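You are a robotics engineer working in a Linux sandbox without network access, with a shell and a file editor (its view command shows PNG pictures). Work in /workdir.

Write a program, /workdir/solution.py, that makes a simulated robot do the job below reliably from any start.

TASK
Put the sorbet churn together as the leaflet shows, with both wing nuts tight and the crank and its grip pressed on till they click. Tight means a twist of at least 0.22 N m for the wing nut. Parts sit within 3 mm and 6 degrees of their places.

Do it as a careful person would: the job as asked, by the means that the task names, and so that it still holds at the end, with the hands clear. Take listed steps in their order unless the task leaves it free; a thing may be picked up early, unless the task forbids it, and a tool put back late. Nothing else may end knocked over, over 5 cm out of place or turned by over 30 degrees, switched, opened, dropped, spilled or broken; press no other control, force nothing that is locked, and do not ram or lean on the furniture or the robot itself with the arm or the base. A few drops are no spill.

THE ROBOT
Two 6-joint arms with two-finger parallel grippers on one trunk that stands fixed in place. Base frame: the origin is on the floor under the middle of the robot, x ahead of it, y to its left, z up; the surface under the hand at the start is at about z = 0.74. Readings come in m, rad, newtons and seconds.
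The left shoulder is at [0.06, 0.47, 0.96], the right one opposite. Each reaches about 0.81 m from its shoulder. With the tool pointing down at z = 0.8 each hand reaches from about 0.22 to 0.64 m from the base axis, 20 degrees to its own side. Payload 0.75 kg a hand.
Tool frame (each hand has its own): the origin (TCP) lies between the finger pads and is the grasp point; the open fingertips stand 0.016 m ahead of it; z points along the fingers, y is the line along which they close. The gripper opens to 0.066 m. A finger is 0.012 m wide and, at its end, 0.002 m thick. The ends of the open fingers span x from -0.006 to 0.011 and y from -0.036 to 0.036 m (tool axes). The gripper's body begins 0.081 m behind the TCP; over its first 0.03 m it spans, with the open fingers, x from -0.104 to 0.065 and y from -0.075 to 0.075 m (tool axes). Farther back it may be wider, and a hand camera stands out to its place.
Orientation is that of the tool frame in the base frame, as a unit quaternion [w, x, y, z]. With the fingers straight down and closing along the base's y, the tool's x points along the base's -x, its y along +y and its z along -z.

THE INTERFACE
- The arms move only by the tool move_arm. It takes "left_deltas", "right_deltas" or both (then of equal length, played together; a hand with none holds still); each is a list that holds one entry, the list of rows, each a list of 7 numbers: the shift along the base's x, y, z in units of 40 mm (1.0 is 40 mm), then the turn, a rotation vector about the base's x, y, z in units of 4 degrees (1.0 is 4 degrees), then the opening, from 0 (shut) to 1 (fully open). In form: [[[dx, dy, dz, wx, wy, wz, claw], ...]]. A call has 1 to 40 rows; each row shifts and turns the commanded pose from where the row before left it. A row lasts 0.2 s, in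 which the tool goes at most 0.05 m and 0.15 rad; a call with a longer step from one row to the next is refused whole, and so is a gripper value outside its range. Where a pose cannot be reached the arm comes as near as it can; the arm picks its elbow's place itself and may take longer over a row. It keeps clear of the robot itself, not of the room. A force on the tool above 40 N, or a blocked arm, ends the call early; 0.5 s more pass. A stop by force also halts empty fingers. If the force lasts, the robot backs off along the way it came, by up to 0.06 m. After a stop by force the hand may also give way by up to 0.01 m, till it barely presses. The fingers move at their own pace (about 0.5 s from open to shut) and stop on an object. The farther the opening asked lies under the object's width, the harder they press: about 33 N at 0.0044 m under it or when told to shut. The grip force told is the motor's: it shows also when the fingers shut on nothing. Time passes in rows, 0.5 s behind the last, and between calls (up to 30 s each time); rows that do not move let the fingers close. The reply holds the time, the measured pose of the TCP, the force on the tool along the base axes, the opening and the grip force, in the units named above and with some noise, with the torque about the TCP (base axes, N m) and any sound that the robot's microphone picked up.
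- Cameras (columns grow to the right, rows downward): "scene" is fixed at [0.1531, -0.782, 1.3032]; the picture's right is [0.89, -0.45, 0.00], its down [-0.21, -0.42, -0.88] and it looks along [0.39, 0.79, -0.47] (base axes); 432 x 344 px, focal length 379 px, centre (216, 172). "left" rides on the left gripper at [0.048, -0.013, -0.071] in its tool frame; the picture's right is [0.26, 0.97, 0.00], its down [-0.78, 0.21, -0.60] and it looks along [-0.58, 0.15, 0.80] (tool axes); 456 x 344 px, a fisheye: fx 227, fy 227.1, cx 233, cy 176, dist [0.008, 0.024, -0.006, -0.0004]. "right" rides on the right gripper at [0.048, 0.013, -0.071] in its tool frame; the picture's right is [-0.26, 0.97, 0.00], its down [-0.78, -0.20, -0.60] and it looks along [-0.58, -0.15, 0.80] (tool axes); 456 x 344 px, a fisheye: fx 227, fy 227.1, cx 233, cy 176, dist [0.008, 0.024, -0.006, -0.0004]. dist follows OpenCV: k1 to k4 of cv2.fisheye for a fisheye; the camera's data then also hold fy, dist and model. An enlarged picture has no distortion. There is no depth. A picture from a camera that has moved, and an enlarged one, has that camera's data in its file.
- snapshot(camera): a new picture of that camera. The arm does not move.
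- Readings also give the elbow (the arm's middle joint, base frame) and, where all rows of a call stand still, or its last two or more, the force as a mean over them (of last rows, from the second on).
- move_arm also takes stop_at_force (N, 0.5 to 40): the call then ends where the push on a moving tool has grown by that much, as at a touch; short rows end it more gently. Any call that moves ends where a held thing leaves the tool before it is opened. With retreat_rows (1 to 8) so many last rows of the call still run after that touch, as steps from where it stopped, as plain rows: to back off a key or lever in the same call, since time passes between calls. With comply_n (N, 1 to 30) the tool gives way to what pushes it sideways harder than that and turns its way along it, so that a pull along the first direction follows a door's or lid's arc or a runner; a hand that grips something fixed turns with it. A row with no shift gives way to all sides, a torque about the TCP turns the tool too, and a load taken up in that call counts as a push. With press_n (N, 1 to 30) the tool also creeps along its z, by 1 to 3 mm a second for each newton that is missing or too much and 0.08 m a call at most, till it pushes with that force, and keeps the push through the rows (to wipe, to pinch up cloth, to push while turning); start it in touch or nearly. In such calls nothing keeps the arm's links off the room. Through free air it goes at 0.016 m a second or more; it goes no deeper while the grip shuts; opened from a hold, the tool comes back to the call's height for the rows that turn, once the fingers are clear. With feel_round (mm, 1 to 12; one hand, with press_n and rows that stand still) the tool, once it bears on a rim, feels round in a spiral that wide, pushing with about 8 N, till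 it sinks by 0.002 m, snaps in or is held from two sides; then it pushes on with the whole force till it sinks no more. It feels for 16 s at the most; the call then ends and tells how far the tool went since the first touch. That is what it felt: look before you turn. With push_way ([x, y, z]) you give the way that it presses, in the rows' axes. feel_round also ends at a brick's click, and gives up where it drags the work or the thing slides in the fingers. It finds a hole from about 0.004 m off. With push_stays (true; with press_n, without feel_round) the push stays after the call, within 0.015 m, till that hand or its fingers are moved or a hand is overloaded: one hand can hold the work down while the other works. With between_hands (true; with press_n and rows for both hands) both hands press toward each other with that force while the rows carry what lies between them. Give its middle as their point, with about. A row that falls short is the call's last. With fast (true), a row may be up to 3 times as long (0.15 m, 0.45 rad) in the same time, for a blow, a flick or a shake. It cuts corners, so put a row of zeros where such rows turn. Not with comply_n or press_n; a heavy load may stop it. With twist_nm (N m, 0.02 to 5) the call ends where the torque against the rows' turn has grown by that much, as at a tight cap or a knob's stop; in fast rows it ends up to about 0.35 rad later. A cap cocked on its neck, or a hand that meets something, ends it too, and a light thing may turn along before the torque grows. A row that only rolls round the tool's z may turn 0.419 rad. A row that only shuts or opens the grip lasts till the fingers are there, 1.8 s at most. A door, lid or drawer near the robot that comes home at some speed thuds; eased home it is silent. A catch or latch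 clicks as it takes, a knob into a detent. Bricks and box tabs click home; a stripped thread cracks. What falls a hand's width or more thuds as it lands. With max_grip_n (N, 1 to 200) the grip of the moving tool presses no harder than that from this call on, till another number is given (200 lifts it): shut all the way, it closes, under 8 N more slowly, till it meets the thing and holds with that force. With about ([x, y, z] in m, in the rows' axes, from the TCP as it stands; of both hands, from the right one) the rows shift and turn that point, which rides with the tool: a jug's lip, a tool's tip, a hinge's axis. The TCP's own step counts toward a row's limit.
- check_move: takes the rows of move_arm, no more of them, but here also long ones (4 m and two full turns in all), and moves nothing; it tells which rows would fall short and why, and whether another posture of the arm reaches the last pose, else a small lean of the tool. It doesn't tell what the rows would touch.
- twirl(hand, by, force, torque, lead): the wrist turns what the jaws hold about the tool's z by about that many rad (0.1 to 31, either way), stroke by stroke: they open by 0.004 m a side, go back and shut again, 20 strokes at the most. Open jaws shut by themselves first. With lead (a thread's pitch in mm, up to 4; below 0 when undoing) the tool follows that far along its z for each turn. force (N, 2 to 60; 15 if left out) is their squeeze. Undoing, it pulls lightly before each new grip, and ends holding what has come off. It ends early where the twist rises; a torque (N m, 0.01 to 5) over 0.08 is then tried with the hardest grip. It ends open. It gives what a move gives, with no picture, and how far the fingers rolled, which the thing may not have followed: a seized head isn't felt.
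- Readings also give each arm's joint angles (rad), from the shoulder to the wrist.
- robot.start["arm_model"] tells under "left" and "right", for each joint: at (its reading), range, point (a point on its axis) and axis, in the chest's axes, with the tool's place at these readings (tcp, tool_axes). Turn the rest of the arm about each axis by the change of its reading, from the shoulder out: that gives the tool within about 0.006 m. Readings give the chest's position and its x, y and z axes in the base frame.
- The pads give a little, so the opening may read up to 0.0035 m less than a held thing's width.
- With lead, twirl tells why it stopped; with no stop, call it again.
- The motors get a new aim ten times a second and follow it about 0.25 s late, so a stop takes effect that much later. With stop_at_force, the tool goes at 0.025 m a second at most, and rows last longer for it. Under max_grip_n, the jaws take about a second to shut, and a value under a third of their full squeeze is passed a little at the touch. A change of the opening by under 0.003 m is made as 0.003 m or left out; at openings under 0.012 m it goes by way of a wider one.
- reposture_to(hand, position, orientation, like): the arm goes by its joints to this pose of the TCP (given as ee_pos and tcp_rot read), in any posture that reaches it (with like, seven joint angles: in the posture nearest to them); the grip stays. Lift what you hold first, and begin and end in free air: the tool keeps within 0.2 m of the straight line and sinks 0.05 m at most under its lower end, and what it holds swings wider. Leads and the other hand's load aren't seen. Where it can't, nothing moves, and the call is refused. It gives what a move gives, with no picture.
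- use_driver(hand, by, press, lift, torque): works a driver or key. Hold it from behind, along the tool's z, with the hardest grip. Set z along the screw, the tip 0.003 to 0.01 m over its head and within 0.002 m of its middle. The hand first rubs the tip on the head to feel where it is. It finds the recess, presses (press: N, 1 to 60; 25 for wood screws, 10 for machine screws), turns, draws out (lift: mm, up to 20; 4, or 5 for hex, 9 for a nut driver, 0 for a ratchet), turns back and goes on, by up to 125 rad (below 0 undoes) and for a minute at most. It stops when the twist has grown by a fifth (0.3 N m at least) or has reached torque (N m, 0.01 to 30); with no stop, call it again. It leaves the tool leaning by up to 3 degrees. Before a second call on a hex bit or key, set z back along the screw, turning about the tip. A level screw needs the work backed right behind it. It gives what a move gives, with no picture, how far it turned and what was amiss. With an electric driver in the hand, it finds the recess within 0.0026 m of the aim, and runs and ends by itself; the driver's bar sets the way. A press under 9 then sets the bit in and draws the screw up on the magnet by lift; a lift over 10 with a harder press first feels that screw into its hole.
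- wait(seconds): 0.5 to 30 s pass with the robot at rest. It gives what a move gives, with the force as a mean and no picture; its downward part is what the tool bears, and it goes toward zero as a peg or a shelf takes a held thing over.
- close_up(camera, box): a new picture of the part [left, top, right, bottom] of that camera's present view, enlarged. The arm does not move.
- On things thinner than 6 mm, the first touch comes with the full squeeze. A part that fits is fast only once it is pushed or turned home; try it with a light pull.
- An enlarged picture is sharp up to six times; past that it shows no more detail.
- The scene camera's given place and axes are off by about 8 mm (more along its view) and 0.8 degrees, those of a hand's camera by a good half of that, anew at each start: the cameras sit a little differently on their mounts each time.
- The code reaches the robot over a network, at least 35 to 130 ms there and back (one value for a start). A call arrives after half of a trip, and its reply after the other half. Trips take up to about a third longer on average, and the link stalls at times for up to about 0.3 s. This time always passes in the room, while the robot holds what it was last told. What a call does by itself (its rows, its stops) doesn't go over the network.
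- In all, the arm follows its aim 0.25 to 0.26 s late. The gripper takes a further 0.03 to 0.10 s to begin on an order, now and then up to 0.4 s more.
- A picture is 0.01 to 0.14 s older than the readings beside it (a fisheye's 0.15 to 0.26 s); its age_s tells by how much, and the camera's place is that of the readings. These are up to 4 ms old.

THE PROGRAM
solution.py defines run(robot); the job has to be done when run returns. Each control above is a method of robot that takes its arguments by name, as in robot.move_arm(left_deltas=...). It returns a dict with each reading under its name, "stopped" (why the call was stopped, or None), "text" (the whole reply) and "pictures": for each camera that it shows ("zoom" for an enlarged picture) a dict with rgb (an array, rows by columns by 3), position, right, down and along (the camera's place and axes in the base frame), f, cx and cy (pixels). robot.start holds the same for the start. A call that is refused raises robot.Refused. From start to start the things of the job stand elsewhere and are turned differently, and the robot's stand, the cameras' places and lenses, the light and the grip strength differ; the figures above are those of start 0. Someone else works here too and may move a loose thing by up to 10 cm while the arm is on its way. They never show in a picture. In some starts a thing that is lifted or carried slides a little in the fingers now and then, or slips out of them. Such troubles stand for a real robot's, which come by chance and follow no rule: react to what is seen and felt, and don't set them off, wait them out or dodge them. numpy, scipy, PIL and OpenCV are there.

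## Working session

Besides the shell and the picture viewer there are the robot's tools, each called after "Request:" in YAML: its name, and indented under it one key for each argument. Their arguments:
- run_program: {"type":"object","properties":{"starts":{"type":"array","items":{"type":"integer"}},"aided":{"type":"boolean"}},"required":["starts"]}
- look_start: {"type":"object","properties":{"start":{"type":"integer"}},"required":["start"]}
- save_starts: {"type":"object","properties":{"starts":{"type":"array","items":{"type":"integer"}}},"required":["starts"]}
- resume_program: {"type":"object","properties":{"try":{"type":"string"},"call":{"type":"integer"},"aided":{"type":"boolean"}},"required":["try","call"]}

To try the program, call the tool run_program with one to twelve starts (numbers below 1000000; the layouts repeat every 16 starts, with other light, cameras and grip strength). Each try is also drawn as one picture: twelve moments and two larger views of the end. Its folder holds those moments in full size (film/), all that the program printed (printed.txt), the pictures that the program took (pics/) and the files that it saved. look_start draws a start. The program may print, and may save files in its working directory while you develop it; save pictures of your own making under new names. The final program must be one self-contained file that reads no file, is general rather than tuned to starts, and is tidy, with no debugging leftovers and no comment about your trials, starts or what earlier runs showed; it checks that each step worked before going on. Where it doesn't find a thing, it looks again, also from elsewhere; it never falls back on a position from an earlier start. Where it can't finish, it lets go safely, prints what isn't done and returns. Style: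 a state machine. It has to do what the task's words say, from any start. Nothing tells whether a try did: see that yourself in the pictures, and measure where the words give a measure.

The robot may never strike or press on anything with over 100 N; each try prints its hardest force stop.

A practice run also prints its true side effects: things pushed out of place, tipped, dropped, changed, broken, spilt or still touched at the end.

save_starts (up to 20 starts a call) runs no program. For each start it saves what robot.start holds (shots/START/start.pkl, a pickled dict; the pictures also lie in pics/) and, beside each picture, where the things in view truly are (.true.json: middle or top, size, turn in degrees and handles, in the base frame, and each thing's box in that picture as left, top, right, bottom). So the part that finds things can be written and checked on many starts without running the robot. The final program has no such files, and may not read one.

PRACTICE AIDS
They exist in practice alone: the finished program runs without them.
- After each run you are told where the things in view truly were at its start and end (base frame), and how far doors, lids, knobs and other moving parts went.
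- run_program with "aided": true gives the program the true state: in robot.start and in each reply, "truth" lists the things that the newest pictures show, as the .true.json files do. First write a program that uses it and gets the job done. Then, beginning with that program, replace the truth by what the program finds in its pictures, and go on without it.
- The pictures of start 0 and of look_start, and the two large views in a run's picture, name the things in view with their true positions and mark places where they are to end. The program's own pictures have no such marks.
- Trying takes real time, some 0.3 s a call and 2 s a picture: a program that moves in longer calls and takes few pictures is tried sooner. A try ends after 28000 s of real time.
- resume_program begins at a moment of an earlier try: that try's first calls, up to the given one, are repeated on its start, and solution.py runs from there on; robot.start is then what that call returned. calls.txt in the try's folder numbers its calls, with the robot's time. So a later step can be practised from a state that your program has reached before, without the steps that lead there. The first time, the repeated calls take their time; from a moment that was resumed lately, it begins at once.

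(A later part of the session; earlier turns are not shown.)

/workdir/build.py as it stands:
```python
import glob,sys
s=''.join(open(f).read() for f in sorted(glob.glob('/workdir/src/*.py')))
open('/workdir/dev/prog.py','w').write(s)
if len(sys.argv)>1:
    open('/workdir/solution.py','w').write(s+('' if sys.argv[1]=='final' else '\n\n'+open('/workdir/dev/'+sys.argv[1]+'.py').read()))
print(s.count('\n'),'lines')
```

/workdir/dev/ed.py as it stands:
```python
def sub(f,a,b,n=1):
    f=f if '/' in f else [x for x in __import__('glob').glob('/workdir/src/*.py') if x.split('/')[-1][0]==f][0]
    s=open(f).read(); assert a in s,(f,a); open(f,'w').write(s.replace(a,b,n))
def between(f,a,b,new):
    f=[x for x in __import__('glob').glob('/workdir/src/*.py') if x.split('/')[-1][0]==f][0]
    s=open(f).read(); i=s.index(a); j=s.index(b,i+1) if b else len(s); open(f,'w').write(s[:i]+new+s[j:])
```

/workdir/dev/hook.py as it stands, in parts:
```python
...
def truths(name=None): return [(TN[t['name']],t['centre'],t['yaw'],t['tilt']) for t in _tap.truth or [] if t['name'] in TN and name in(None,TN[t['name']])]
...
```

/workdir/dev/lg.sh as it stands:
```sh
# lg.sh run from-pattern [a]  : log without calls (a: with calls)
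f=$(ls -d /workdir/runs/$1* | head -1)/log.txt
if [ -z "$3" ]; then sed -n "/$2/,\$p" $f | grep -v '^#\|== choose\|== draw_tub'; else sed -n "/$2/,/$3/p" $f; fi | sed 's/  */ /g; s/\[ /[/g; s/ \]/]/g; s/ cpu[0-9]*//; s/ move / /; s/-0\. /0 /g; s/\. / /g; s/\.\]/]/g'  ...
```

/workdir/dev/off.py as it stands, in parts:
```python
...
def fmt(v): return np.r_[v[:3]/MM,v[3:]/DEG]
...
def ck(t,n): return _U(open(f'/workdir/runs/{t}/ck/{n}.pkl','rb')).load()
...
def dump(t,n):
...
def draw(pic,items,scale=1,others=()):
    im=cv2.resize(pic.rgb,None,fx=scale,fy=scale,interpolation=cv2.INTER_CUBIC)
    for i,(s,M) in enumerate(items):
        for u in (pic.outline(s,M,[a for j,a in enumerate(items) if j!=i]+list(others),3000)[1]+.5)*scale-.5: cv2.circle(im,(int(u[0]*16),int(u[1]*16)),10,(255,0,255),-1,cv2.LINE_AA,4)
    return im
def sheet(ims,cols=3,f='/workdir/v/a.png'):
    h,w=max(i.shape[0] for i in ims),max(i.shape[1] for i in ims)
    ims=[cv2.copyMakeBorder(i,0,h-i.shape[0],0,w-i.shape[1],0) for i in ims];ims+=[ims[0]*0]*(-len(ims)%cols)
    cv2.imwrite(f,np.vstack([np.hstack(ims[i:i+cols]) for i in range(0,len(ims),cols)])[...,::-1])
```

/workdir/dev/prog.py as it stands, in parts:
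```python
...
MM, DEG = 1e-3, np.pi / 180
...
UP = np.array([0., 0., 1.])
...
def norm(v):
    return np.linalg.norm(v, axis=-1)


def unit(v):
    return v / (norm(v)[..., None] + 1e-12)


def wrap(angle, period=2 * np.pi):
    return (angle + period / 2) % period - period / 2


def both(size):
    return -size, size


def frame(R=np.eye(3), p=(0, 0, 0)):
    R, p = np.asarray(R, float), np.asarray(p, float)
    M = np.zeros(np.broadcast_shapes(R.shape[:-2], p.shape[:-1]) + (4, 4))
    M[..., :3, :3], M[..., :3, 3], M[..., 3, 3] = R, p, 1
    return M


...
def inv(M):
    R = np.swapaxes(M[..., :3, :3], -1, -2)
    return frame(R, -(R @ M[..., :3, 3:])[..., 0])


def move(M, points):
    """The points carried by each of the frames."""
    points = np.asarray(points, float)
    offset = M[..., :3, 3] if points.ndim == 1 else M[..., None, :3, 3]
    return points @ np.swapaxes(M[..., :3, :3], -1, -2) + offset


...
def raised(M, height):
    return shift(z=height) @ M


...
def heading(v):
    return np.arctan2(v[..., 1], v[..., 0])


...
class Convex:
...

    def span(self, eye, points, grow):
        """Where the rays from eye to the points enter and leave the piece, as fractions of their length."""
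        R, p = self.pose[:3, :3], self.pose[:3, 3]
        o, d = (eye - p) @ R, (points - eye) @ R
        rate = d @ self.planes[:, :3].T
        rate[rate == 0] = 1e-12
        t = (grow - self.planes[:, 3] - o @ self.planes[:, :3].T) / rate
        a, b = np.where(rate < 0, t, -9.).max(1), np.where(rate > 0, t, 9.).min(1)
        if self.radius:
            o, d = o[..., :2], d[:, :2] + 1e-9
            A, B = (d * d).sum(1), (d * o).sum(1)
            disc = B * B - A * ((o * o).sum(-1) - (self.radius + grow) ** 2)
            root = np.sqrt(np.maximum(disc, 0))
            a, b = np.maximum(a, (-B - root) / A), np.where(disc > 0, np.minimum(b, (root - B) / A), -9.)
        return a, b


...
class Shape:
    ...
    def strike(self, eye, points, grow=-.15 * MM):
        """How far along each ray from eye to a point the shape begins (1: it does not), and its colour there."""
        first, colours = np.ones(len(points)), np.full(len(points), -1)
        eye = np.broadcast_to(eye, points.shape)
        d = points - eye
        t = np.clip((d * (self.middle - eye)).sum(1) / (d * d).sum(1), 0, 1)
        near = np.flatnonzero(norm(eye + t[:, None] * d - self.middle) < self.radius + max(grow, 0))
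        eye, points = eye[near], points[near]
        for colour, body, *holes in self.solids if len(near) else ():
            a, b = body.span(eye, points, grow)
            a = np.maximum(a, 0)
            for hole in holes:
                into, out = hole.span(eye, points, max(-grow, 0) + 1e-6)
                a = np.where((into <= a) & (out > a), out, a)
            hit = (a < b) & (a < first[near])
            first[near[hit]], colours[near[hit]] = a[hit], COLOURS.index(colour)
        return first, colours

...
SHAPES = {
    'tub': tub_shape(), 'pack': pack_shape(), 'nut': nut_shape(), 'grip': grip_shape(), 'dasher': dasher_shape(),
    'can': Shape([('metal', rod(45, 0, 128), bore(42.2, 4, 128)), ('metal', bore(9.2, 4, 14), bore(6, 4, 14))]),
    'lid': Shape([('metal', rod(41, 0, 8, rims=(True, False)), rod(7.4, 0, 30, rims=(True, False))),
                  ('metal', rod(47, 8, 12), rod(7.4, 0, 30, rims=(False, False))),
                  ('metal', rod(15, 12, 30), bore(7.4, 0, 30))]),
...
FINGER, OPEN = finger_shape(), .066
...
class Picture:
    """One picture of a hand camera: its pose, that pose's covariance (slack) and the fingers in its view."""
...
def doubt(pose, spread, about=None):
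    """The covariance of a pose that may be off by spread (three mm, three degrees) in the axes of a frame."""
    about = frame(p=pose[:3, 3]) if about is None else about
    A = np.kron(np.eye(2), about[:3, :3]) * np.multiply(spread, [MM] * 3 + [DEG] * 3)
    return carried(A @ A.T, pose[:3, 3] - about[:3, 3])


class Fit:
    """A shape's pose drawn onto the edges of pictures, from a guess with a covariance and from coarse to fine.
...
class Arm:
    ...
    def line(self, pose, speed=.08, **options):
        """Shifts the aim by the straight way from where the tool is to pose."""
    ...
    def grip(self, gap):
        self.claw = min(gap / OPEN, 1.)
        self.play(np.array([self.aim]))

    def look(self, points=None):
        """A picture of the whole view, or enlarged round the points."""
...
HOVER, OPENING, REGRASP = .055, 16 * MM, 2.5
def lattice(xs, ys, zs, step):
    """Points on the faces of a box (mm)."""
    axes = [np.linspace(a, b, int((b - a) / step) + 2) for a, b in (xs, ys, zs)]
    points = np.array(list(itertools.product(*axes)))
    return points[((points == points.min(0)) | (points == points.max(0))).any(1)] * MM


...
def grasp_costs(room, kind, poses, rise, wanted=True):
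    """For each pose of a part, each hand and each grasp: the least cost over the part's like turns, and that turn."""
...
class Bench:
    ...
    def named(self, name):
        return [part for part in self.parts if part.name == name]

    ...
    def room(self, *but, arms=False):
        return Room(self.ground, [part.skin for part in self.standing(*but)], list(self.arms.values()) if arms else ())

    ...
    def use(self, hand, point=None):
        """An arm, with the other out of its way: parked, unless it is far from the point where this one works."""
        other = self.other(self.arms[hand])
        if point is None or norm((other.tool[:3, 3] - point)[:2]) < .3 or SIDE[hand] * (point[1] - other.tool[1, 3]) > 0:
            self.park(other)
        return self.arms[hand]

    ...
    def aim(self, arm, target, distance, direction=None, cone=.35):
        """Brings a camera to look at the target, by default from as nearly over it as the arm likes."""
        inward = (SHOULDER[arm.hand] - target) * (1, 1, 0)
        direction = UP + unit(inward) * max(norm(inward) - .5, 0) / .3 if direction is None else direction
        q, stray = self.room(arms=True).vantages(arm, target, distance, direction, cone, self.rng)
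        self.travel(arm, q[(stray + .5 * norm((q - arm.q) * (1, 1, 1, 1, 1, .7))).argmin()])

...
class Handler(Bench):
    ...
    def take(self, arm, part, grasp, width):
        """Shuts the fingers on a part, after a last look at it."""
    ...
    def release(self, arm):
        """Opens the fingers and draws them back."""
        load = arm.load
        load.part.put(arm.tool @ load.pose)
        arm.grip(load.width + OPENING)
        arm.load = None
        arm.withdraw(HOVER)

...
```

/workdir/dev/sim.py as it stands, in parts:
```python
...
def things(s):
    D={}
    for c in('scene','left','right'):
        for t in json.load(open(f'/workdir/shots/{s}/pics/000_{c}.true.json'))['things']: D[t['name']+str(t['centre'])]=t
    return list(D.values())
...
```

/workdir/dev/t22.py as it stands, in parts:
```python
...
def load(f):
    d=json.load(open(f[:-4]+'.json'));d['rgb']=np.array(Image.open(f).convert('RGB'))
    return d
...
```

```bash
cd /workdir && sh dev/lg.sh 017_start2 '== insert #3[0-9][0-9]' 'Traceback' | cut -c1-150 | tail -90
```

```text
== insert #320
#321 t423 r n20 d[-185.7 161.5 100.7] p[310.2 -113.2 1061.6] F[1.3, 1.3, 3.2] gap20.3 
 fit25 #323 tub q0.51 n220 d[1.1 0.1 -0.1 0.2 -0.2 -0.2] sd[0.5 0.6 0.5 0.3 0.2 0.2] at[377.9 -96.6 739.7] y148.5
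 fit26 #324 tub q0.53 n285 d[-3.2 2.7 -4 0.5 0.8 0.2] sd[0.3 0.4 0.5 0.1 0.1 0.1] at[373.7 -94.1 735.7] y148.8
 fit27 #324 pack q0.48 n432 d[-0.3 -0.2 -1.3 -1 -0.3 -0.2] sd[0.2 0.5 0.4 0.2 0.1 0.2] at[312.9 -111.5 909.2] y-166.6
#325 t426 r n1 d[-1.2 -6.3 0.2] p[310 -115.5 1050.1] F[10.5, 16.4, 2.4] gap20.3 
 miss[-0.7 -1 -0.6 0 0 0.1] want[-0.5 -1.3 4.1] got[-0.5 -1 3.6] lead[0.2 0.8 0.4]>[-0.2 -0.8 0.4]
#326 t426 r n1 d[-0.7 -1 -0.7] p[310.2 -116.3 1049.9] F[10.5, 15.1, 3.2] gap20.3 
 miss[-0.9 -0.2 -0.4 -0.4 -0.1 -0] want[0 -0.2 0.5] got[-0.2 -0.3 0.5] lead[-0.2 -0.8 0.4]>[-0.2 -0.8 0.4]
#327 t427 r n1 d[-2.8 -0.2 -1.7] p[308.9 -116.9 1049.2] F[9.8, 13.4, 1.2] gap20.3 
 miss[0.4 0.4 0.2 0.2 0.3 0] want[0.2 0 0] got[0.4 -0.1 0.2] lead[-0.2 -0.8 0.4]>[0.2 -0.5 0.4]
 fit28 #329 tub q0.49 n237 d[0.7 0.5 0.4 0.2 -0.1 -0.2] sd[0.5 0.6 0.5 0.2 0.2 0.2] at[377.6 -96.2 740.1] y148.4
 fit29 #330 tub q0.53 n294 d[-3.3 2.7 -4.1 0.5 0.9 0.1] sd[0.3 0.4 0.5 0.1 0.1 0.1] at[373.6 -94 735.6] y148.8
 fit30 #330 pack q0.48 n437 d[-0.2 -0.7 -0.3 -0.1 -0.1 0.1] sd[0.2 0.4 0.4 0.2 0.1 0.2] at[311.4 -114.2 897.1] y-166.3
#331 t430 r n1 d[3.6 2.3 -11.2] p[309.1 -117.1 1046.5] F[3.1, 5.7, 3.0] gap20.3 
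 miss[0.5 1 -1.8 -0.1 0 -0.1] want[-0.2 0.2 0.5] got[-0.3 0 0.6] lead[0.2 -0.5 0.4]>[-0.2 0.6 0.4]
#332 t431 r n1 d[0.1 2.1 -2] p[309.3 -116.6 1046] F[0.0, -0.8, 1.1] gap20.3 
 miss[0.3 0.5 -1.3 -0.2 0 -0.1] want[0 0.3 -0] got[0 0 0.1] lead[-0.2 0.6 0.4]>[0.1 0.8 0.1]
#333 t432 r n2 d[-1 -0.2 -22.8] p[309.1 -116.9 1025.4] F[0.9, 0.4, 3.5] gap20.3 
 miss[0.5 0.9 -0.7 0.1 0 0.3] want[0.1 0.3 3.6] got[0.1 0.2 3.7] lead[0.1 0.8 0.1]>[0.2 0.8 0.4]
#334 t433 r n2 d[0 0.9 -19.7] p[309.1 -116.5 1005.6] F[0.6, 1.0, 3.0] gap20.3 
 miss[0.6 0.5 0.1 -0.1 0 -0.2] want[0 0.4 3.1] got[0 0.3 3.4] lead[0.2 0.8 0.4]>[0.2 0.8 0.4]
#335 t434 r n5 d[0.7 -0.3 -40.8] p[308.8 -116.4 965.2] F[0.4, 1.5, 2.6] gap20.3 
 miss[1.1 0.5 -0.4 -0.2 0 -0.1] want[0 1.6 5.7] got[0 1.2 6.1] lead[0.2 0.8 0.4]>[0.1 0.8 0.4]
#336 t436 r n5 d[1.3 -0.3 -35.3] p[309.9 -116.5 930.1] F[1.8, 1.3, 2.6] gap20.3 
 miss[0.2 0.6 -0.2 0.2 0.1 0.3] want[0 2.2 3.7] got[0.1 2.2 3.8] lead[0.1 0.8 0.4]>[0 0.8 0.4]
#337 t437 r n1 d[-4.5 1 -12.1] p[306.8 -116.7 916.7] F[1.9, 2.3, 2.9] gap20.3 
 miss[0.5 0.1 1.2 -0.2 -0.1 -0.2] want[0.2 0.5 1.8] got[0.1 0.4 2.1] lead[0 0.8 0.4]>[0.2 0.8 0.4]
#338 t438 r n1 d[1.2 -0.4 -2.8] p[306.9 -116.9 914.6] F[0.6, 1.2, 2.4] gap20.3 
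 miss[0.4 0.3 -0.7 0.1 0 -0.3] want[0.1 0.3 0.1] got[0.1 0.2 0.1] lead[0.2 0.8 0.4]>[0.1 0.8 0.3]
#339 t438 r n1 d[1.2 0.5 -0.1] p[307.4 -116.4 914] F[-0.2, 0.3, 2.0] gap20.3 
 miss[-0.1 -0.2 -0.1 0.1 0 0.2] want[0 0.1 -0] got[0 0.2 -0.1] lead[0.1 0.8 0.3]>[-0.1 0.8 0.3]
#340 t439 r n1 d[-1 -0.5 -8.3] p[307.8 -115.4 908.9] F[2.8, 4.0, 7.1] gap20.3 
 miss[-0.9 -1.3 -3 -0.3 0.2 0.4] want[0 0.5 0.9] got[0 0.3 0.6] lead[-0.1 0.8 0.3]>[-0.1 0.8 0.4]
== let_go #340
#341 t440 r n1 d[0 0 0] p[307.1 -116.5 906] F[2.5, 2.7, 4.1] gap37.2 
#342 t442 r n6 d[1.9 0.8 70.1] p[307 -115.6 963.4] F[0.7, 1.4, -7.1] gap37.2 
 miss[-0.7 -2.1 -2.5 -0.2 -0.2 0.1] want[0 -3.6 -5.6] got[-0.1 -3.4 -6.5] lead[-0.1 0.8 0.4]>[-0.1 -0.8 -0.4]
#343 t443 r n1 d[0 0 0] p[307.2 -115.6 965.2] F[5.0, 6.4, -2.1] gap66.0 
 fit31 #345 tub q0.49 n295 d[1 0.3 0.2 0.1 -0.1 0.1] sd[0.4 0.4 0.3 0.2 0.2 0.1] at[377.8 -96.4 739.9] y148.8
 fit32 #346 tub q0.53 n324 d[-3.1 2.6 -4.7 0.6 0.8 0.3] sd[0.3 0.4 0.4 0.1 0.1 0.1] at[373.7 -94.1 735] y148.9
 fit33 #346 pack q0.70 n76 d[0 -0.2 0.3 0.1 0.8 0] sd[1.6 1.7 0.4 0.7 0.6 3] at[309.3 -111.4 756.9] y-166.7
== choose #346
== pick pack right cost0.7 lean20/20 [456.5 -444.6]->[445.8 -79.9] #346
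#347 t449 r n17 d[129.9 -314.8 -30.3] p[438.6 -427.8 940.8] F[12.1, 3.8, -0.5] gap37.0 
 fit34 #349 pack q0.40 n443 d[0.8 0.6 -0.1 -0.4 -0.3 0.2] sd[0.1 0.1 0.3 0.1 0.1 0.1] at[457.3 -444 739.8] y-89.9
#350 t451 r n2 d[6.2 -5.8 -36.9] p[444.9 -433.3 912.8] F[1.8, 0.2, 5.5] gap37.0 
 miss[1.1 -1.1 -0.5 0.3 -0.1 0] want[-2.6 2.6 2.4] got[-2.3 2.5 2.4] lead[-0.2 -0.6 0.4]>[-0.2 0.6 0.4]
#351 t452 r n2 d[5.4 -6.1 -16] p[449.8 -438.7 896.8] F[2.4, 1.3, 5.4] gap37.0 
 miss[0.5 0 -0.2 -0.3 0.1 0.1] want[-1.2 2.2 0.6] got[-1.3 2 0.8] lead[-0.2 0.6 0.4]>[-0.2 0.6 0.4]
#352 t453 r n1 d[2.3 -2 -7.7] p[451.8 -440.6 887.9] F[0.6, 0.7, 5.3] gap37.0 
 miss[0.4 -0.1 1.2 0.3 -0.3 -0.2] want[-0.3 1.2 0.1] got[-0.1 1.5 0] lead[-0.2 0.6 0.4]>[-0.2 0.6 0.4]
#353 t454 r n1 d[0 0 0] p[452.2 -441.2 887.7] F[2.6, 1.7, 2.8] gap20.3 
#354 t456 r n6 d[3.6 1.7 66.8] p[451.1 -441.4 938.1] F[2.1, -0.1, -11.2] gap20.3 
 miss[1 0.7 4.3 -0.2 -0.6 0.3] want[0 -5.2 -5] got[-0.2 -4.7 -4.8] lead[-0.2 0.6 0.4]>[-0.2 -0.6 -0.4]
 fit35 #356 pack q0.39 n428 d[1 0.6 1.1 0.2 0 0.2] sd[0.1 0.1 0.2 0.1 0.1 0.2] at[455.4 -444.8 790.5] y-89.8
== insert #356
#357 t463 r n24 d[-11.8 358.6 109.9] p[443.7 -83.8 1052.6] F[-14.2, -13.2, -9.5] gap20.0 
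 fit36 #359 tub q0.55 n123 d[-0.3 -2 0.5 0 0.1 0.2] sd[0.7 0.7 0.6 0.3 0.3 0.2] at[376.5 -98.7 740.3] y148.8
 fit37 #360 tub q0.53 n367 d[-3.3 2.7 -4.6 0.6 0.8 0.2] sd[0.3 0.4 0.5 0.1 0.1 0.2] at[373.6 -94 735.1] y148.8
 fit38 #360 pack q0.49 n465 d[0.3 2.7 -0.8 0.3 0 4.2] sd[0.3 0.3 0.4 0.2 0.2 0.2] at[443.5 -77.6 900.4] y18.1
#361 t466 r n2 d[-8.3 -7.7 8.6] p[440.5 -88.3 1049.7] F[18.3, 14.4, 2.9] gap20.0 
 miss[-1.5 0.2 -0.1 0 0.1 -0.3] want[0.8 -3 5.6] got[0.7 -2.9 5.4] lead[0.2 0.9 -0.4]>[0.2 -0.9 0.4]
#362 t466 r n1 d[-1.5 0.2 -0.1] p[438.4 -88.3 1049.9] F[17.7, 16.4, 2.9] gap20.0 
 miss[0.6 0.2 -0.3 0.2 0.4 -0] want[0.2 -0.2 0.2] got[0.3 -0.4 0.5] lead[0.2 -0.9 0.4]>[0.2 -0.8 0.4]
 fit39 #364 tub q0.57 n138 d[-0.3 -1.7 0.6 0.1 0.2 0.2] sd[0.6 0.6 0.5 0.3 0.3 0.2] at[376.6 -98.5 740.3] y148.8
 fit40 #365 tub q0.53 n381 d[-3.3 2.8 -4.7 0.6 0.8 0.2] sd[0.3 0.4 0.5 0.1 0.1 0.2] at[373.5 -93.9 735.1] y148.8
 fit41 #365 pack q0.48 n476 d[-0.2 0.4 -2.1 0.1 -0.2 2.8] sd[0.2 0.3 0.4 0.2 0.2 0.2] at[442.6 -81 896.1] y16.4
#366 t469 r n1 d[2.1 1.2 -12.6] p[438.4 -89.4 1047.4] F[7.0, 6.5, 4.1] gap20.3 
 miss[0.8 1.1 -0.6 -0.1 0 -0] want[0.1 0.2 0.2] got[0.1 -0.1 0.6] lead[0.2 -0.8 0.4]>[0.2 0.5 0.4]
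#367 t470 r n1 d[1.8 2.1 0.3] p[438.6 -88.7 1048.9] F[-12.6, -13.2, -9.6] gap20.3 
 miss[0.6 0.4 -2 -0.1 0.1 0] want[0.1 0.3 -0.4] got[0.1 0.1 -0.4] lead[0.2 0.5 0.4]>[0.2 0.8 -0.4]
#368 t471 r n1 d[1.3 0.7 -1.8] p[438.8 -88 1046.9] F[-12.6, -13.0, -9.4] gap20.3 
 miss[0.4 -0.3 0 0 -0.1 -0] want[0 0.3 -0] got[0 0.3 -0.1] lead[0.2 0.8 -0.4]>[0.1 0.9 -0.3]
#369 t471 r n1 d[0.5 -1.5 -0.5] p[438.9 -87.9 1046.9] F[-4.8, -4.3, -3.8] gap20.3 
 miss[0.3 -0.4 0 -0.1 0 -0] want[0 0 0.1] got[0 -0.1 0.1] lead[0.1 0.9 -0.3]>[0 0.7 -0.1]
 fit42 #371 tub q0.55 n150 d[-0.4 -1.6 0.9 0.1 0.1 0.2] sd[0.6 0.6 0.5 0.2 0.3 0.2] at[376.5 -98.3 740.6] y148.9
 fit43 #372 tub q0.50 n254 d[-3.1 3.1 -4.4 0.6 0.7 0.2] sd[0.4 0.5 0.6 0.1 0.1 0.2] at[373.8 -93.7 735.3] y148.8
 fit44 #372 pack q0.46 n468 d[0.3 -0.2 -0.4 0 0 -0] sd[0.3 0.3 0.4 0.2 0.2 0.2] at[442.4 -80.4 892.5] y13.6
#373 t474 r n2 d[-2.7 -0.9 -16.1] p[438.6 -88.4 1025.2] F[12.0, 9.9, 2.1] gap20.3 
 miss[0.4 0.3 2 0.5 0 0] want[0 -0.2 4] got[0.2 0 4.1] lead[0 0.7 -0.1]>[0.2 -0.1 0.4]
#374 t475 r n2 d[2.1 -1.4 -16.4] p[438.3 -87.8 1004.8] F[13.1, 14.4, 0.9] gap20.3 
 miss[0.9 -0.3 3.4 0.2 0 0.2] want[-0.2 0 3.4] got[0 0.1 3.9] lead[0.2 -0.1 0.4]>[-0.2 -0.2 0.4]
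#375 t477 r n5 d[1.2 -0.4 -47.4] p[439.6 -88.9 973.1] F[1.0, 2.1, 3.0] gap20.3 
 miss[-0.1 0.7 -5.8 -0.6 -0.1 0.2] want[-0.2 1 5.6] got[-0.4 0.5 5.4] lead[-0.2 -0.2 0.4]>[-0.2 0.8 0.4]
#376 t478 r n1 d[-0.6 3.6 1] p[440 -89.3 970.8] F[-5.8, -5.5, -2.0] gap20.3 
 miss[-0.5 1.1 -0.7 0 0.1 0.1] want[0.2 0.4 -0.2] got[0.1 0.3 -0.1] lead[-0.2 0.8 0.4]>[0.2 0.9 -0.4]
Traceback (most recent call last):
```

```bash
cd /workdir && cat > /tmp/p.py <<'EOF'
exec(open('/workdir/dev/off.py').read())
ims=[]
for n in (33,41):
    name,guess,cov,pose,pics,others=dump('017_start2',n)
    for p in pics: ims.append(draw(p,[(SHAPES[name],pose)]+others,1.6))
sheet(ims,2)
EOF
python3 /tmp/p.py
```

```text
(no output)
```

View /workdir/v/a.png

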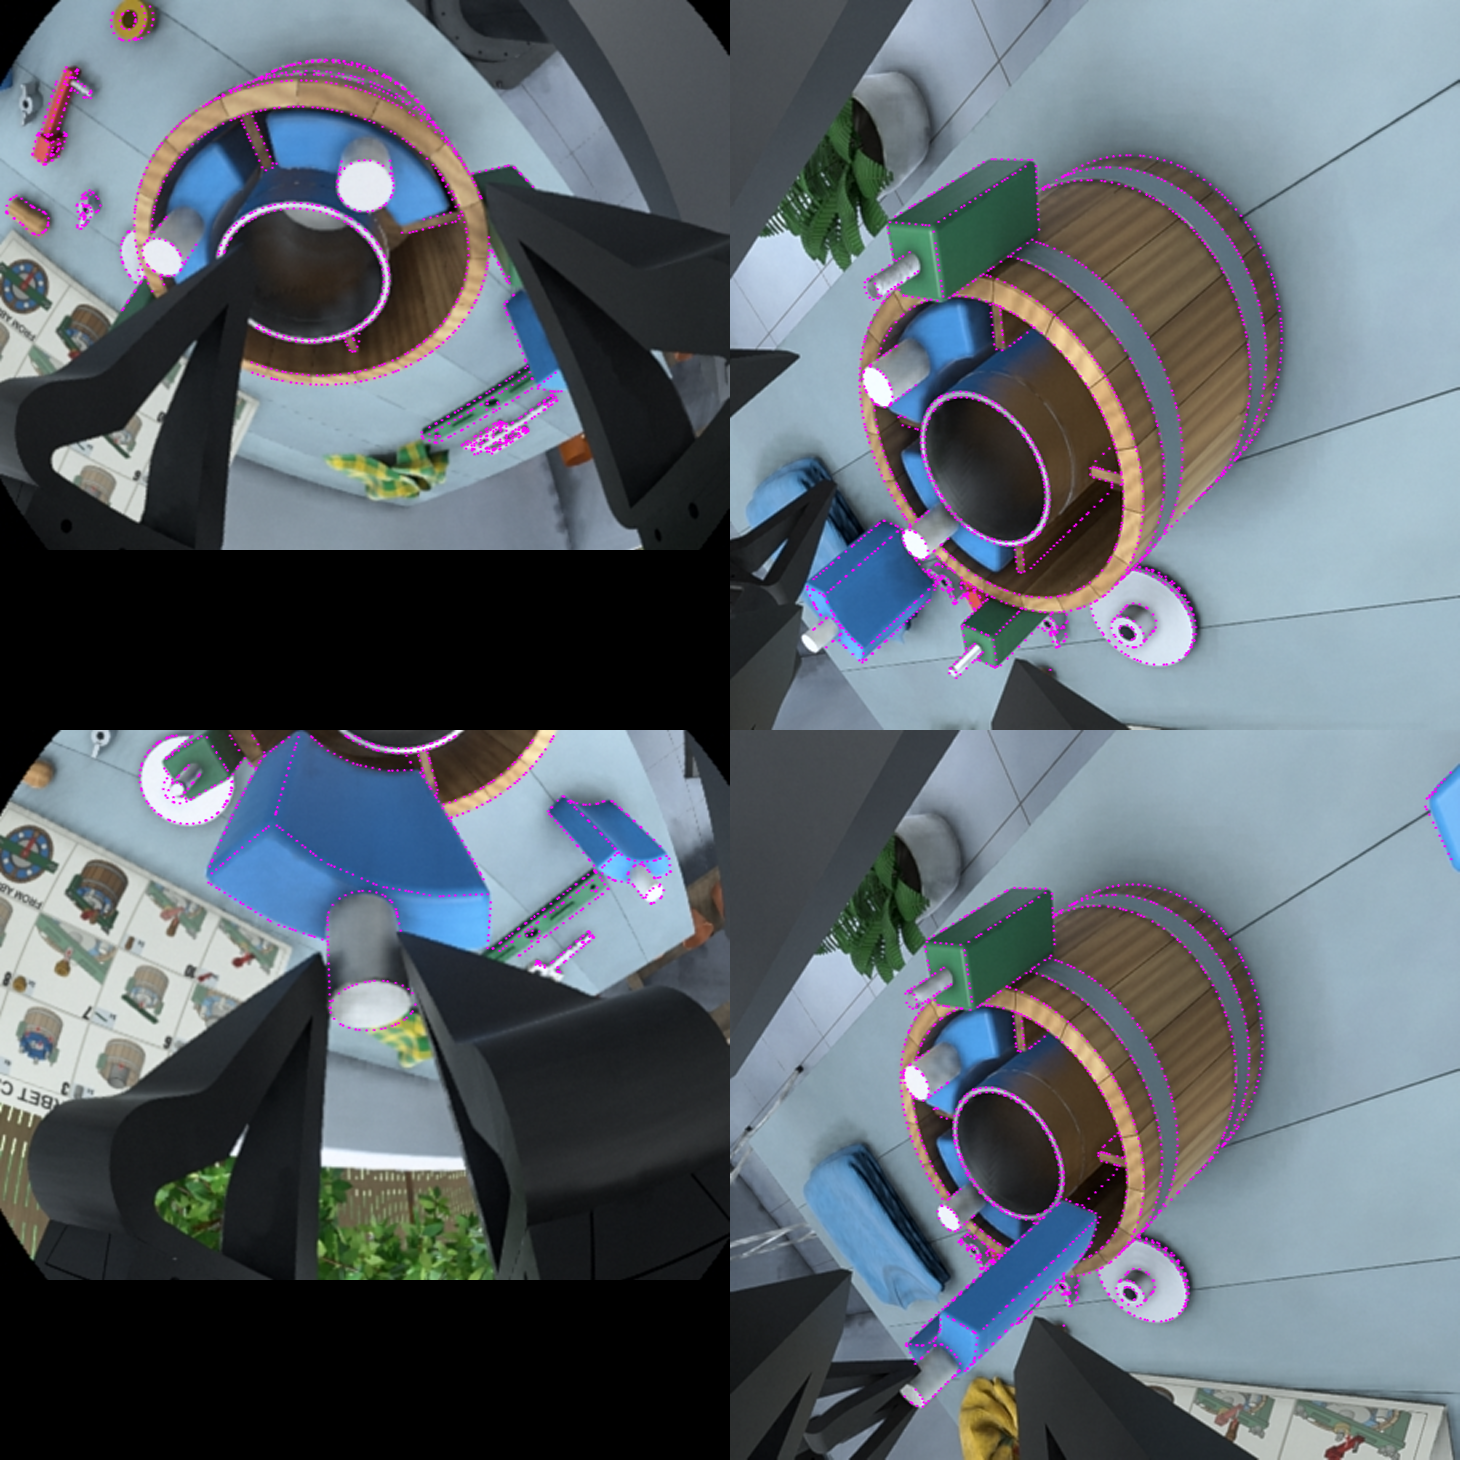

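```bash
cd /workdir && cat > /tmp/p.py <<'EOF'
exec(open('/workdir/dev/ed.py').read())
sub('b','def span(self, eye, points, grow):','def span(self, eye, points, grow, widen):')
sub('b','(self.radius + grow) ** 2','(self.radius + widen) ** 2')
sub('b','body.span(eye, points, grow)','body.span(eye, points, grow, grow)')
sub('b','hole.span(eye, points, max(-grow, 0) + 1e-6)','hole.span(eye, points, abs(grow) + 1e-6, 1e-6 - grow)')
EOF
python3 /tmp/p.py; python3 build.py; cat > /tmp/p.py <<'EOF'
exec(open('/workdir/dev/off.py').read())
ims=[]
name,guess,cov,pose,pics,others=dump('017_start2',33)
T=others[0][1]
packs=[m for s,m in others if s is SHAPES['pack'] and norm((m-T)[:2,3])<.1]+[pose]
rest=[(s,m) for s,m in others if s is not SHAPES['pack']]
out=[]
for g in packs:
  for pp in (pics[:1],pics[1:],pics):
    f=Fit(SHAPES['pack'],g,doubt(g,(3,3,1,.3,.3,3)),pp,rest);rel=inv(T)@f.pose
    print(f.quality,f.count,norm(rel[:2,3])*1e3,heading(rel[:,3])/DEG,heading(rel[:,0])/DEG,rel[2,3],fmt(np.sqrt(np.diag(f.covariance))))
  out.append((SHAPES['pack'],f.pose))
for p in pics: ims.append(draw(p,out+rest,3)[:900,300:1000] if p is pics[0] else draw(p,out+rest,2)[200:850,100:700])
sheet(ims,2)
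EOF
python3 /tmp/p.py
```

```text
1745 lines
0.4925107145900204 113 69.74529289764357 135.8681604471684 134.98328075409708 0.018431115269436638 [0.9 0.7 0.7 0.3 0.3 0.5]
0.5512257387105565 76 68.42192448188737 136.65220839778897 134.80569215899826 0.018219493781922558 [0.7 1.3 0.8 0.3 0.3 0.9]
0.5182991477146952 193 70.05663322154192 136.52550527494523 135.11527207132653 0.01748625172738283 [0.6 0.6 0.4 0.3 0.3 0.5]
0.5984854529062289 145 69.18985114445343 44.53284037953661 44.432105812674884 0.018453644753243736 [0.5 0.6 0.6 0.3 0.2 0.3]
0.5135441980005824 113 68.37242271657576 43.04701722885671 42.50449882027121 0.018287246742255014 [0.6 1.2 0.8 0.3 0.3 0.5]
0.5303637212200186 257 68.91954164627893 44.42281556124215 43.9662346862557 0.017624219105116357 [0.5 0.5 0.3 0.2 0.2 0.3]
```

View /workdir/v/a.png

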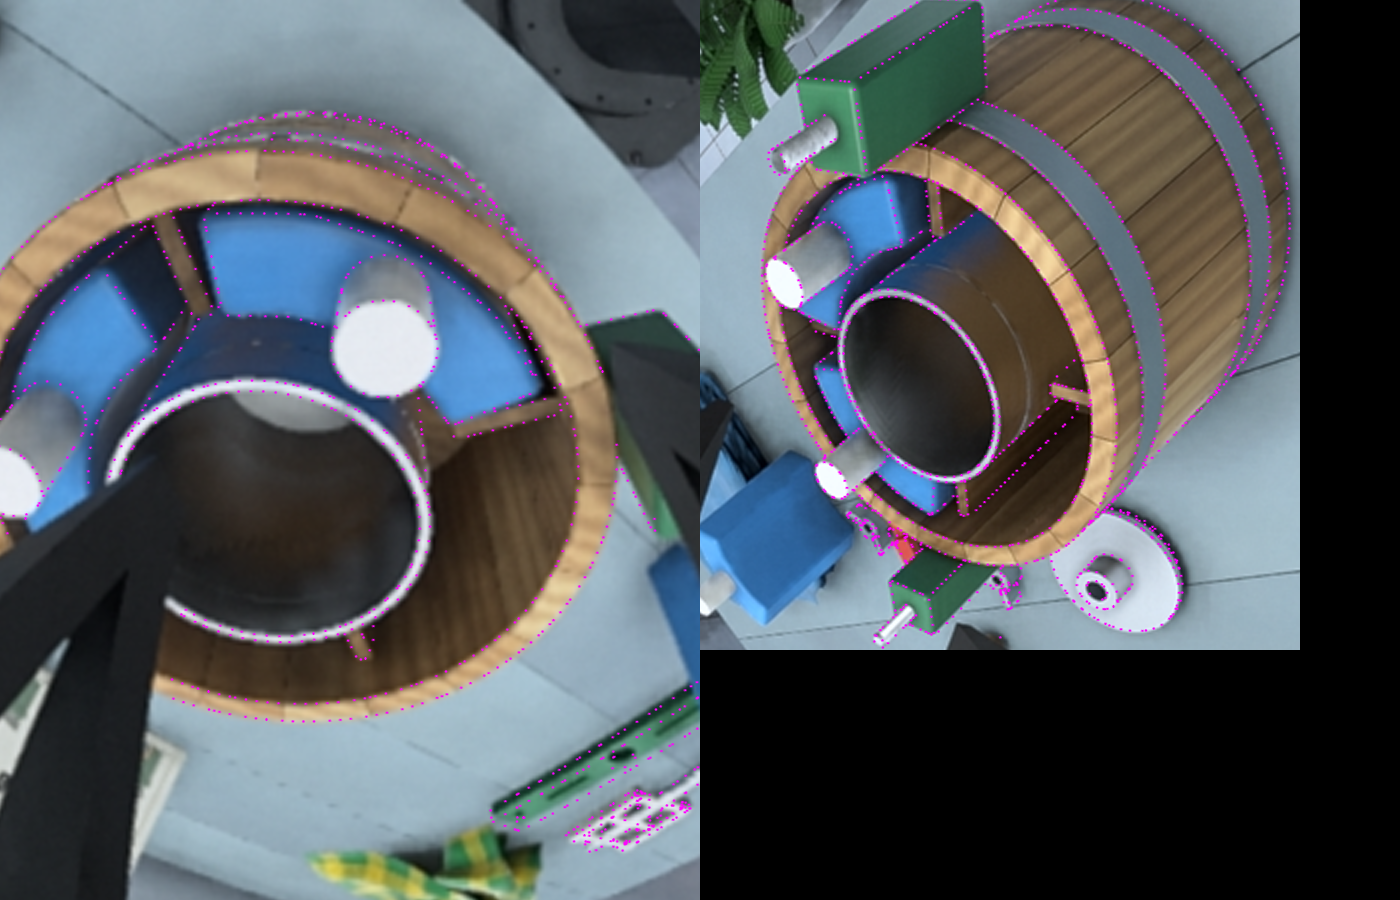

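```bash
cd /workdir && cat > /tmp/p.py <<'EOF'
exec(open('/workdir/dev/off.py').read())
exec(open('/workdir/dev/sim.py').read().split('class Rb')[0].split('\n',2)[2])
import glob
for run,s in (('013_start0',0),('013_start2',2),('012_start0',0),('012_start2',2),('010_start5',5)):
    ns=sorted(int(os.path.basename(f)[:-4]) for f in glob.glob(f'/workdir/runs/{run}/ck/*.pkl'))
    if len(ns)<2: continue
    try: b=ck(run,ns[1]).churn
    except Exception as e: print(run,e);continue
    for p in b.named('pack'):
        t=min((t for t in things(s) if t['name']=='cold pack'),key=lambda t:norm(t['centre'][:2]-p.pose[:2,3]))
        print(run,move(inv(p.pose),t['centre'])*1e3,round(wrap(heading(p.pose[:,0])-t['yaw']*DEG)/DEG),t['size'])
EOF
python3 /tmp/p.py; python3 - <<'EOF'
import pickle
P=pickle.load(open('/workdir/runs/005_start0/log.pkl','rb'))['pics']
print([(i,p['tag']) for i,p in enumerate(P) if 'leaf' in p['tag'].lower() or 'L' in p['tag']])
EOF
```

```text
013_start0 [-7.1  0.9 73.4] -91 [0.099, 0.037, 0.148]
013_start0 [-5.4 -1.6 73.5] -90 [0.099, 0.037, 0.148]
013_start0 [-6.6  0.7 73. ] -90 [0.099, 0.037, 0.148]
013_start0 [-5.  -1.7 73.2] -89 [0.099, 0.037, 0.148]
013_start2 [-5.9  0.6 73.4] -90 [0.099, 0.037, 0.148]
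013_start2 [-7.  -0.6 74.3] -90 [0.099, 0.037, 0.148]
013_start2 [-6.2 -1.4 73.4] -89 [0.099, 0.037, 0.148]
013_start2 [-5.9 -1.  74. ] -89 [0.099, 0.037, 0.148]
012_start0 [-5.5  2.2 73.2] -91 [0.099, 0.037, 0.148]
012_start0 [-5.3 -3.8 74. ] -90 [0.099, 0.037, 0.148]
012_start0 [-8.3  1.3 72.9] -90 [0.099, 0.037, 0.148]
012_start0 [-3.9 -2.8 73.6] -90 [0.099, 0.037, 0.148]
012_start2 [-6.5 -0.3 73.8] -90 [0.099, 0.037, 0.148]
012_start2 [-6.8  0.5 74. ] -90 [0.099, 0.037, 0.148]
012_start2 [-5.9 -0.6 74.1] -89 [0.099, 0.037, 0.148]
012_start2 [-6.4 -0.4 74.1] -89 [0.099, 0.037, 0.148]
[]
```

```bash
cd /workdir && tail -2 runs/017_start2/calls.txt; grep -n '^23[01] \|^346 ' runs/017_start2/calls.txt; cat > dev/cfg.py <<'EOF'
def stop(job): return True
def save(name,p,*x): __import__('pickle').dump((p.rgb,p.f,p.lens,p.centre,p.pose,*x),open(name+'.pkl','wb'))
def prep(job):
    b=job.churn
    arm=b.use('right')
    def top(k):
        b.aim(arm,move(b.tub.pose,(0,0,.14)),.3,UP,.08)
        p=arm.look(move(b.tub.pose,lattice(both(90),both(90),(135,140),20)))
        save(f'top{k}',p,b.tub.pose,[q.pose for q in b.named('pack') if q.fitted]);print(truths('pack'),truths('tub'))
    top(0)
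    for k,part in enumerate(q for q in b.named('pack') if q.fitted):
        c,t=grasp_costs(b.room(part),part.kind,part.pose[None],HOVER);g=c[0,0].argmin()
        b.take(arm,part,part.kind.grasps[g],.021)
        out=unit((part.pose-b.tub.pose)[:3,3]*(1,1,0));T=raised(arm.tool,.002)
        arm.line(T)
        for s in (2,4,6,8): arm.line(frame(p=out*s*MM)@T)
        arm.line(raised(arm.tool,-.004))
        b.release(arm);arm.grip(OPEN)
    top(1)
    b.aim(arm,np.array([.745,-.30,.79]),.2,np.array([-1,0,1.]),.15)
    p=arm.look();save('leaf',p)
    for i,y in enumerate((-.26,-.3,-.34)):
        p=arm.look(np.array([.745,y,.79])+lattice(*[both(25)]*3,20));save(f'leaf{i}',p)
EOF
echo "017_start2 346" > resume.txt; python3 build.py e2
```

```text
375 476.7 s move_arm
376 477.5 s move_arm
230:230 327.8 s snapshot
231:231 328.4 s close_up
346:346 444.4 s close_up
1745 lines
```

Request:
resume_program:
  try: "017_start2"
  call: 346
  aided: true

```text
start 2: the program ran to its end; ended at 498 s after 45 calls; force stops 0; side effects: none; picture: runs/018_start2/film.png
truly, at the start (base frame, m): churn tub middle [0.518, 0.066, 0.839], turned -89.0 degrees; churn can middle [0.293, -0.095, 0.804], turned -162.0 degrees; cold pack middle [0.462, -0.13, 0.814], turned 93.0 degrees; cold pack middle [0.297, 0.035, 0.814], turned -94.0 degrees; cold pack middle [0.299, -0.192, 0.814], turned -5.0 degrees; cold pack middle [0.325, 0.171, 0.814], turned 135.0 degrees; dasher middle [0.511, 0.398, 0.747], turned -78.0 degrees; can lid middle [0.563, -0.179, 0.755], turned -173.0 degrees; churn bridge middle [0.482, 0.287, 0.749], turned -177.0 degrees; brass bush middle [0.361, -0.305, 0.751], turned -2.0 degrees; wing nut middle [0.487, -0.384, 0.751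], turned -166.0 degrees; wing nut middle [0.551, -0.277, 0.751], turned 4.0 degrees; crank middle [0.477, -0.333, 0.751], turned 179.0 degrees; crank grip middle [0.618, -0.351, 0.754], turned -83.0 degrees
truly, at the end (base frame, m): churn tub middle [0.377, -0.098, 0.839], turned -32.0 degrees; churn can middle [0.378, -0.098, 0.822], turned -163.0 degrees; cold pack middle [0.457, -0.439, 0.814], turned 1.0 degrees; cold pack middle [0.316, -0.109, 0.832], turned -79.0 degrees; cold pack middle [0.394, -0.16, 0.832], turned 15.0 degrees; cold pack middle [0.325, 0.171, 0.814], turned 135.0 degrees; dasher middle [0.511, 0.398, 0.747], turned -78.0 degrees; can lid middle [0.563, -0.179, 0.755], turned -173.0 degrees; churn bridge middle [0.482, 0.287, 0.749], turned -177.0 degrees; brass bush middle [0.361, -0.305, 0.751], turned -2.0 degrees; wing nut middle [0.551, -0.277, 0.751], turned 4.0 degrees; crank middle [0.477, -0.333, 0.751], turned 179.0 degrees; crank grip middle [0.618, -0.351, 0.754], turned -83.0 degrees; sorbet churn leaflet middle [0.786, -0.185, 0.873], turned -96.0 degrees; small yellow t-shirt middle [0.793, -0.581, 0.772], its own corners (two of the hem, then the upper outer ends) [[0.714, -0.586, 0.741], [0.786, -0.577, 0.741], [0.842, -0.679, 0.741], [0.738, -0.504, 0.741]], the middle of its top edge [0.877, -0.603, 0.745], 20% lying open; folded blue t-shirt middle [0.431, -0.555, 0.771], turned -89.0 degrees
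[('pack', [0.457, -0.439, 0.814], 1.0, 0), ('pack', [0.317, -0.112, 0.832], -77.0, 0), ('pack', [0.394, -0.157, 0.832], 14.0, 0), ('pack', [0.325, 0.171, 0.814], 135.0, 0)] [('tub', [0.377, -0.098, 0.839], -32.0, 0)]
[('pack', [0.457, -0.439, 0.814], 1.0, 0), ('pack', [0.316, -0.109, 0.832], -79.0, 0), ('pack', [0.394, -0.16, 0.832], 15.0, 0), ('pack', [0.325, 0.171, 0.814], 135.0, 0)] [('tub', [0.377, -0.098, 0.839], -32.0, 0)]
```

```bash
cd /workdir && sh dev/lg.sh 018_start2 'gap20' 'xxx' | grep -v '^ miss' | cut -c1-100 | head -32;  cat > /tmp/p.py <<'EOF'
exec(open('/workdir/dev/off.py').read())
def ld(f):
    rgb,f,lens,centre,Q,*x=pickle.load(open(f'/workdir/runs/018_start2/{f}.pkl','rb'))
    p=Picture(dict(rgb=rgb,f=f,dist=lens,cx=centre[0]+.5,cy=centre[1]+.5),1);p.pose=Q;return p,*x
ims=[]
for k in (0,1):
    p,T,packs=ld(f'top{k}');fit=Fit(SHAPES['tub'],T,doubt(T,(3,3,3,.3,.3,1)),[p],[(SHAPES['pack'],g) for g in packs]);T=fit.pose;items=[(SHAPES['tub'],T)]
    for g in packs:
        g=raised(g,T[2,3]+.018-g[2,3]);f=Fit(SHAPES['pack'],g,doubt(g,(3,3,.1,.1,.1,3)),[p],items[:1]);rel=inv(T)@f.pose
        print(f.quality,f.count,norm(rel[:2,3])*1e3,heading(rel[:,3])/DEG,heading(rel[:,0])/DEG,(move(f.pose,(-.0061,0,0))-T[:3,3])*1e3);items.append((SHAPES['pack'],f.pose))
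    ims.append(draw(p,items,1.6))
ims+=[ld(n)[0].rgb for n in('leaf','leaf1')]
sheet(ims,2)
EOF
python3 /tmp/p.py
```

```text
#357 t464 r n1 d[0 0 0] p[309.6 -112.7 906.4] F[0.0, 0.3, 6.1] gap20.3 
#358 t465 r n1 d[1.9 2.7 10] p[309.2 -113 906.3] F[-4.9, -5.3, -5.1] gap20.3 
#359 t465 r n1 d[-4.9 -1.6 5] p[307.3 -114.2 906.9] F[10.5, 13.7, -5.2] gap20.3 
#360 t466 r n1 d[-1.6 2.3 1.5] p[306 -113.2 908.3] F[10.8, 13.5, -4.3] gap20.3 
#361 t467 r n1 d[-2 -1.6 -0] p[305.6 -113.1 908.9] F[10.4, 13.8, -6.1] gap20.3 
#362 t468 r n1 d[-5.4 -1.8 -0.6] p[305.1 -115 910.6] F[13.5, 16.6, -8.2] gap20.3 
#363 t469 r n1 d[0.2 0.2 -12.9] p[305.3 -115.4 908.4] F[3.7, 1.7, 2.0] gap20.3 
#364 t470 r n1 d[0 0 0] p[299.3 -112.8 908.4] F[0.4, 0.0, 2.3] gap37.2 
#365 t472 r n6 d[2.1 0.9 69.4] p[298.6 -113.4 964.2] F[1.1, 1.3, -6.3] gap37.2 
#366 t473 r n1 d[0 0 0] p[298.3 -113.2 965.9] F[4.2, 5.5, -3.1] gap66.0 
#367 t474 r n5 d[96.7 -49.8 -13.8] p[394.2 -163.1 958.9] F[-11.0, -9.3, -3.1] gap37.0 
 fit2 #369 pack q0.41 n313 d[-0.2 -0.4 2.6 0.3 -0.1 -0.5] sd[0.5 0.2 0.4 0.1 0.2 0.2] at[395.2 -163.
#370 t477 r n2 d[-3.5 -1 -25.5] p[391.7 -163 938.6] F[1.5, 2.7, 4.5] gap37.0 
#371 t478 r n2 d[2 -1.3 -18.4] p[393.6 -163.5 921.1] F[1.9, 1.3, 5.8] gap37.0 
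#372 t478 r n1 d[-1.7 1.5 -8.8] p[393.5 -163.9 911.9] F[1.6, 0.4, 5.2] gap37.0 
#373 t480 r n1 d[0 0 0] p[393.7 -163.9 910.9] F[1.1, 0.1, 6.2] gap20.3 
#374 t480 r n1 d[2.3 2.1 9.8] p[393.3 -164.3 911.1] F[-7.2, -6.3, -6.0] gap20.3 
#375 t481 r n1 d[0.8 -4.2 5.5] p[394.5 -165.7 911.4] F[11.4, 11.4, -4.4] gap20.3 
#376 t482 r n1 d[0.5 -2.4 1.4] p[394.7 -166.2 913.5] F[12.4, 12.8, -4.5] gap20.3 
#377 t483 r n1 d[0.5 -3.5 -0.7] p[393.4 -168.3 912.4] F[13.0, 14.0, -4.2] gap20.3 
#378 t484 r n1 d[2.3 -3.3 0.4] p[393.4 -168.5 912.9] F[11.4, 14.0, -5.1] gap20.3 
#379 t484 r n1 d[-0.7 -0.6 -12.5] p[393.3 -168.7 911.3] F[5.4, 8.0, 2.4] gap20.3 
#380 t485 r n1 d[0 0 0] p[398.4 -175 910.5] F[5.7, 4.3, 2.3] gap37.2 
#381 t487 r n6 d[1.7 1.8 69.9] p[399.6 -174.1 969.3] F[1.7, 0.4, -7.5] gap37.2 
#382 t488 r n1 d[0 0 0] p[399.6 -174.3 971.3] F[5.3, 4.3, -3.4] gap66.0 
#383 t492 r n15 d[-14.1 50.5 105.9] p[385.6 -121.4 1086.2] F[-13.5, -10.4, -8.6] gap66.0 
#386 t497 r n13 d[289.8 -196.8 -199.6] p[673.8 -318.1 887.5] F[-0.7, -0.4, 4.1] gap66.0 
== pick pack right cost0.7 lean20/20 [456.5 -444.6]->[445.8 -79.9] #391
0.4302654630531314 183 68.81999919765647 43.31700669911375 43.872867092691116 [-61.4 -12.7  18. ]
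0.44114124361159535 148 69.36574338054072 137.9582119478293 135.92032417012652 [ 18.2 -60.4  17.9]
0.42665677550515013 173 67.54521611801347 39.66253724759545 42.16088482428241 [-60.8  -8.5  18.1]
0.43647726279324645 151 71.81906843135283 138.4375759413336 137.88888811465551 [ 19.3 -62.8  17.9]
```

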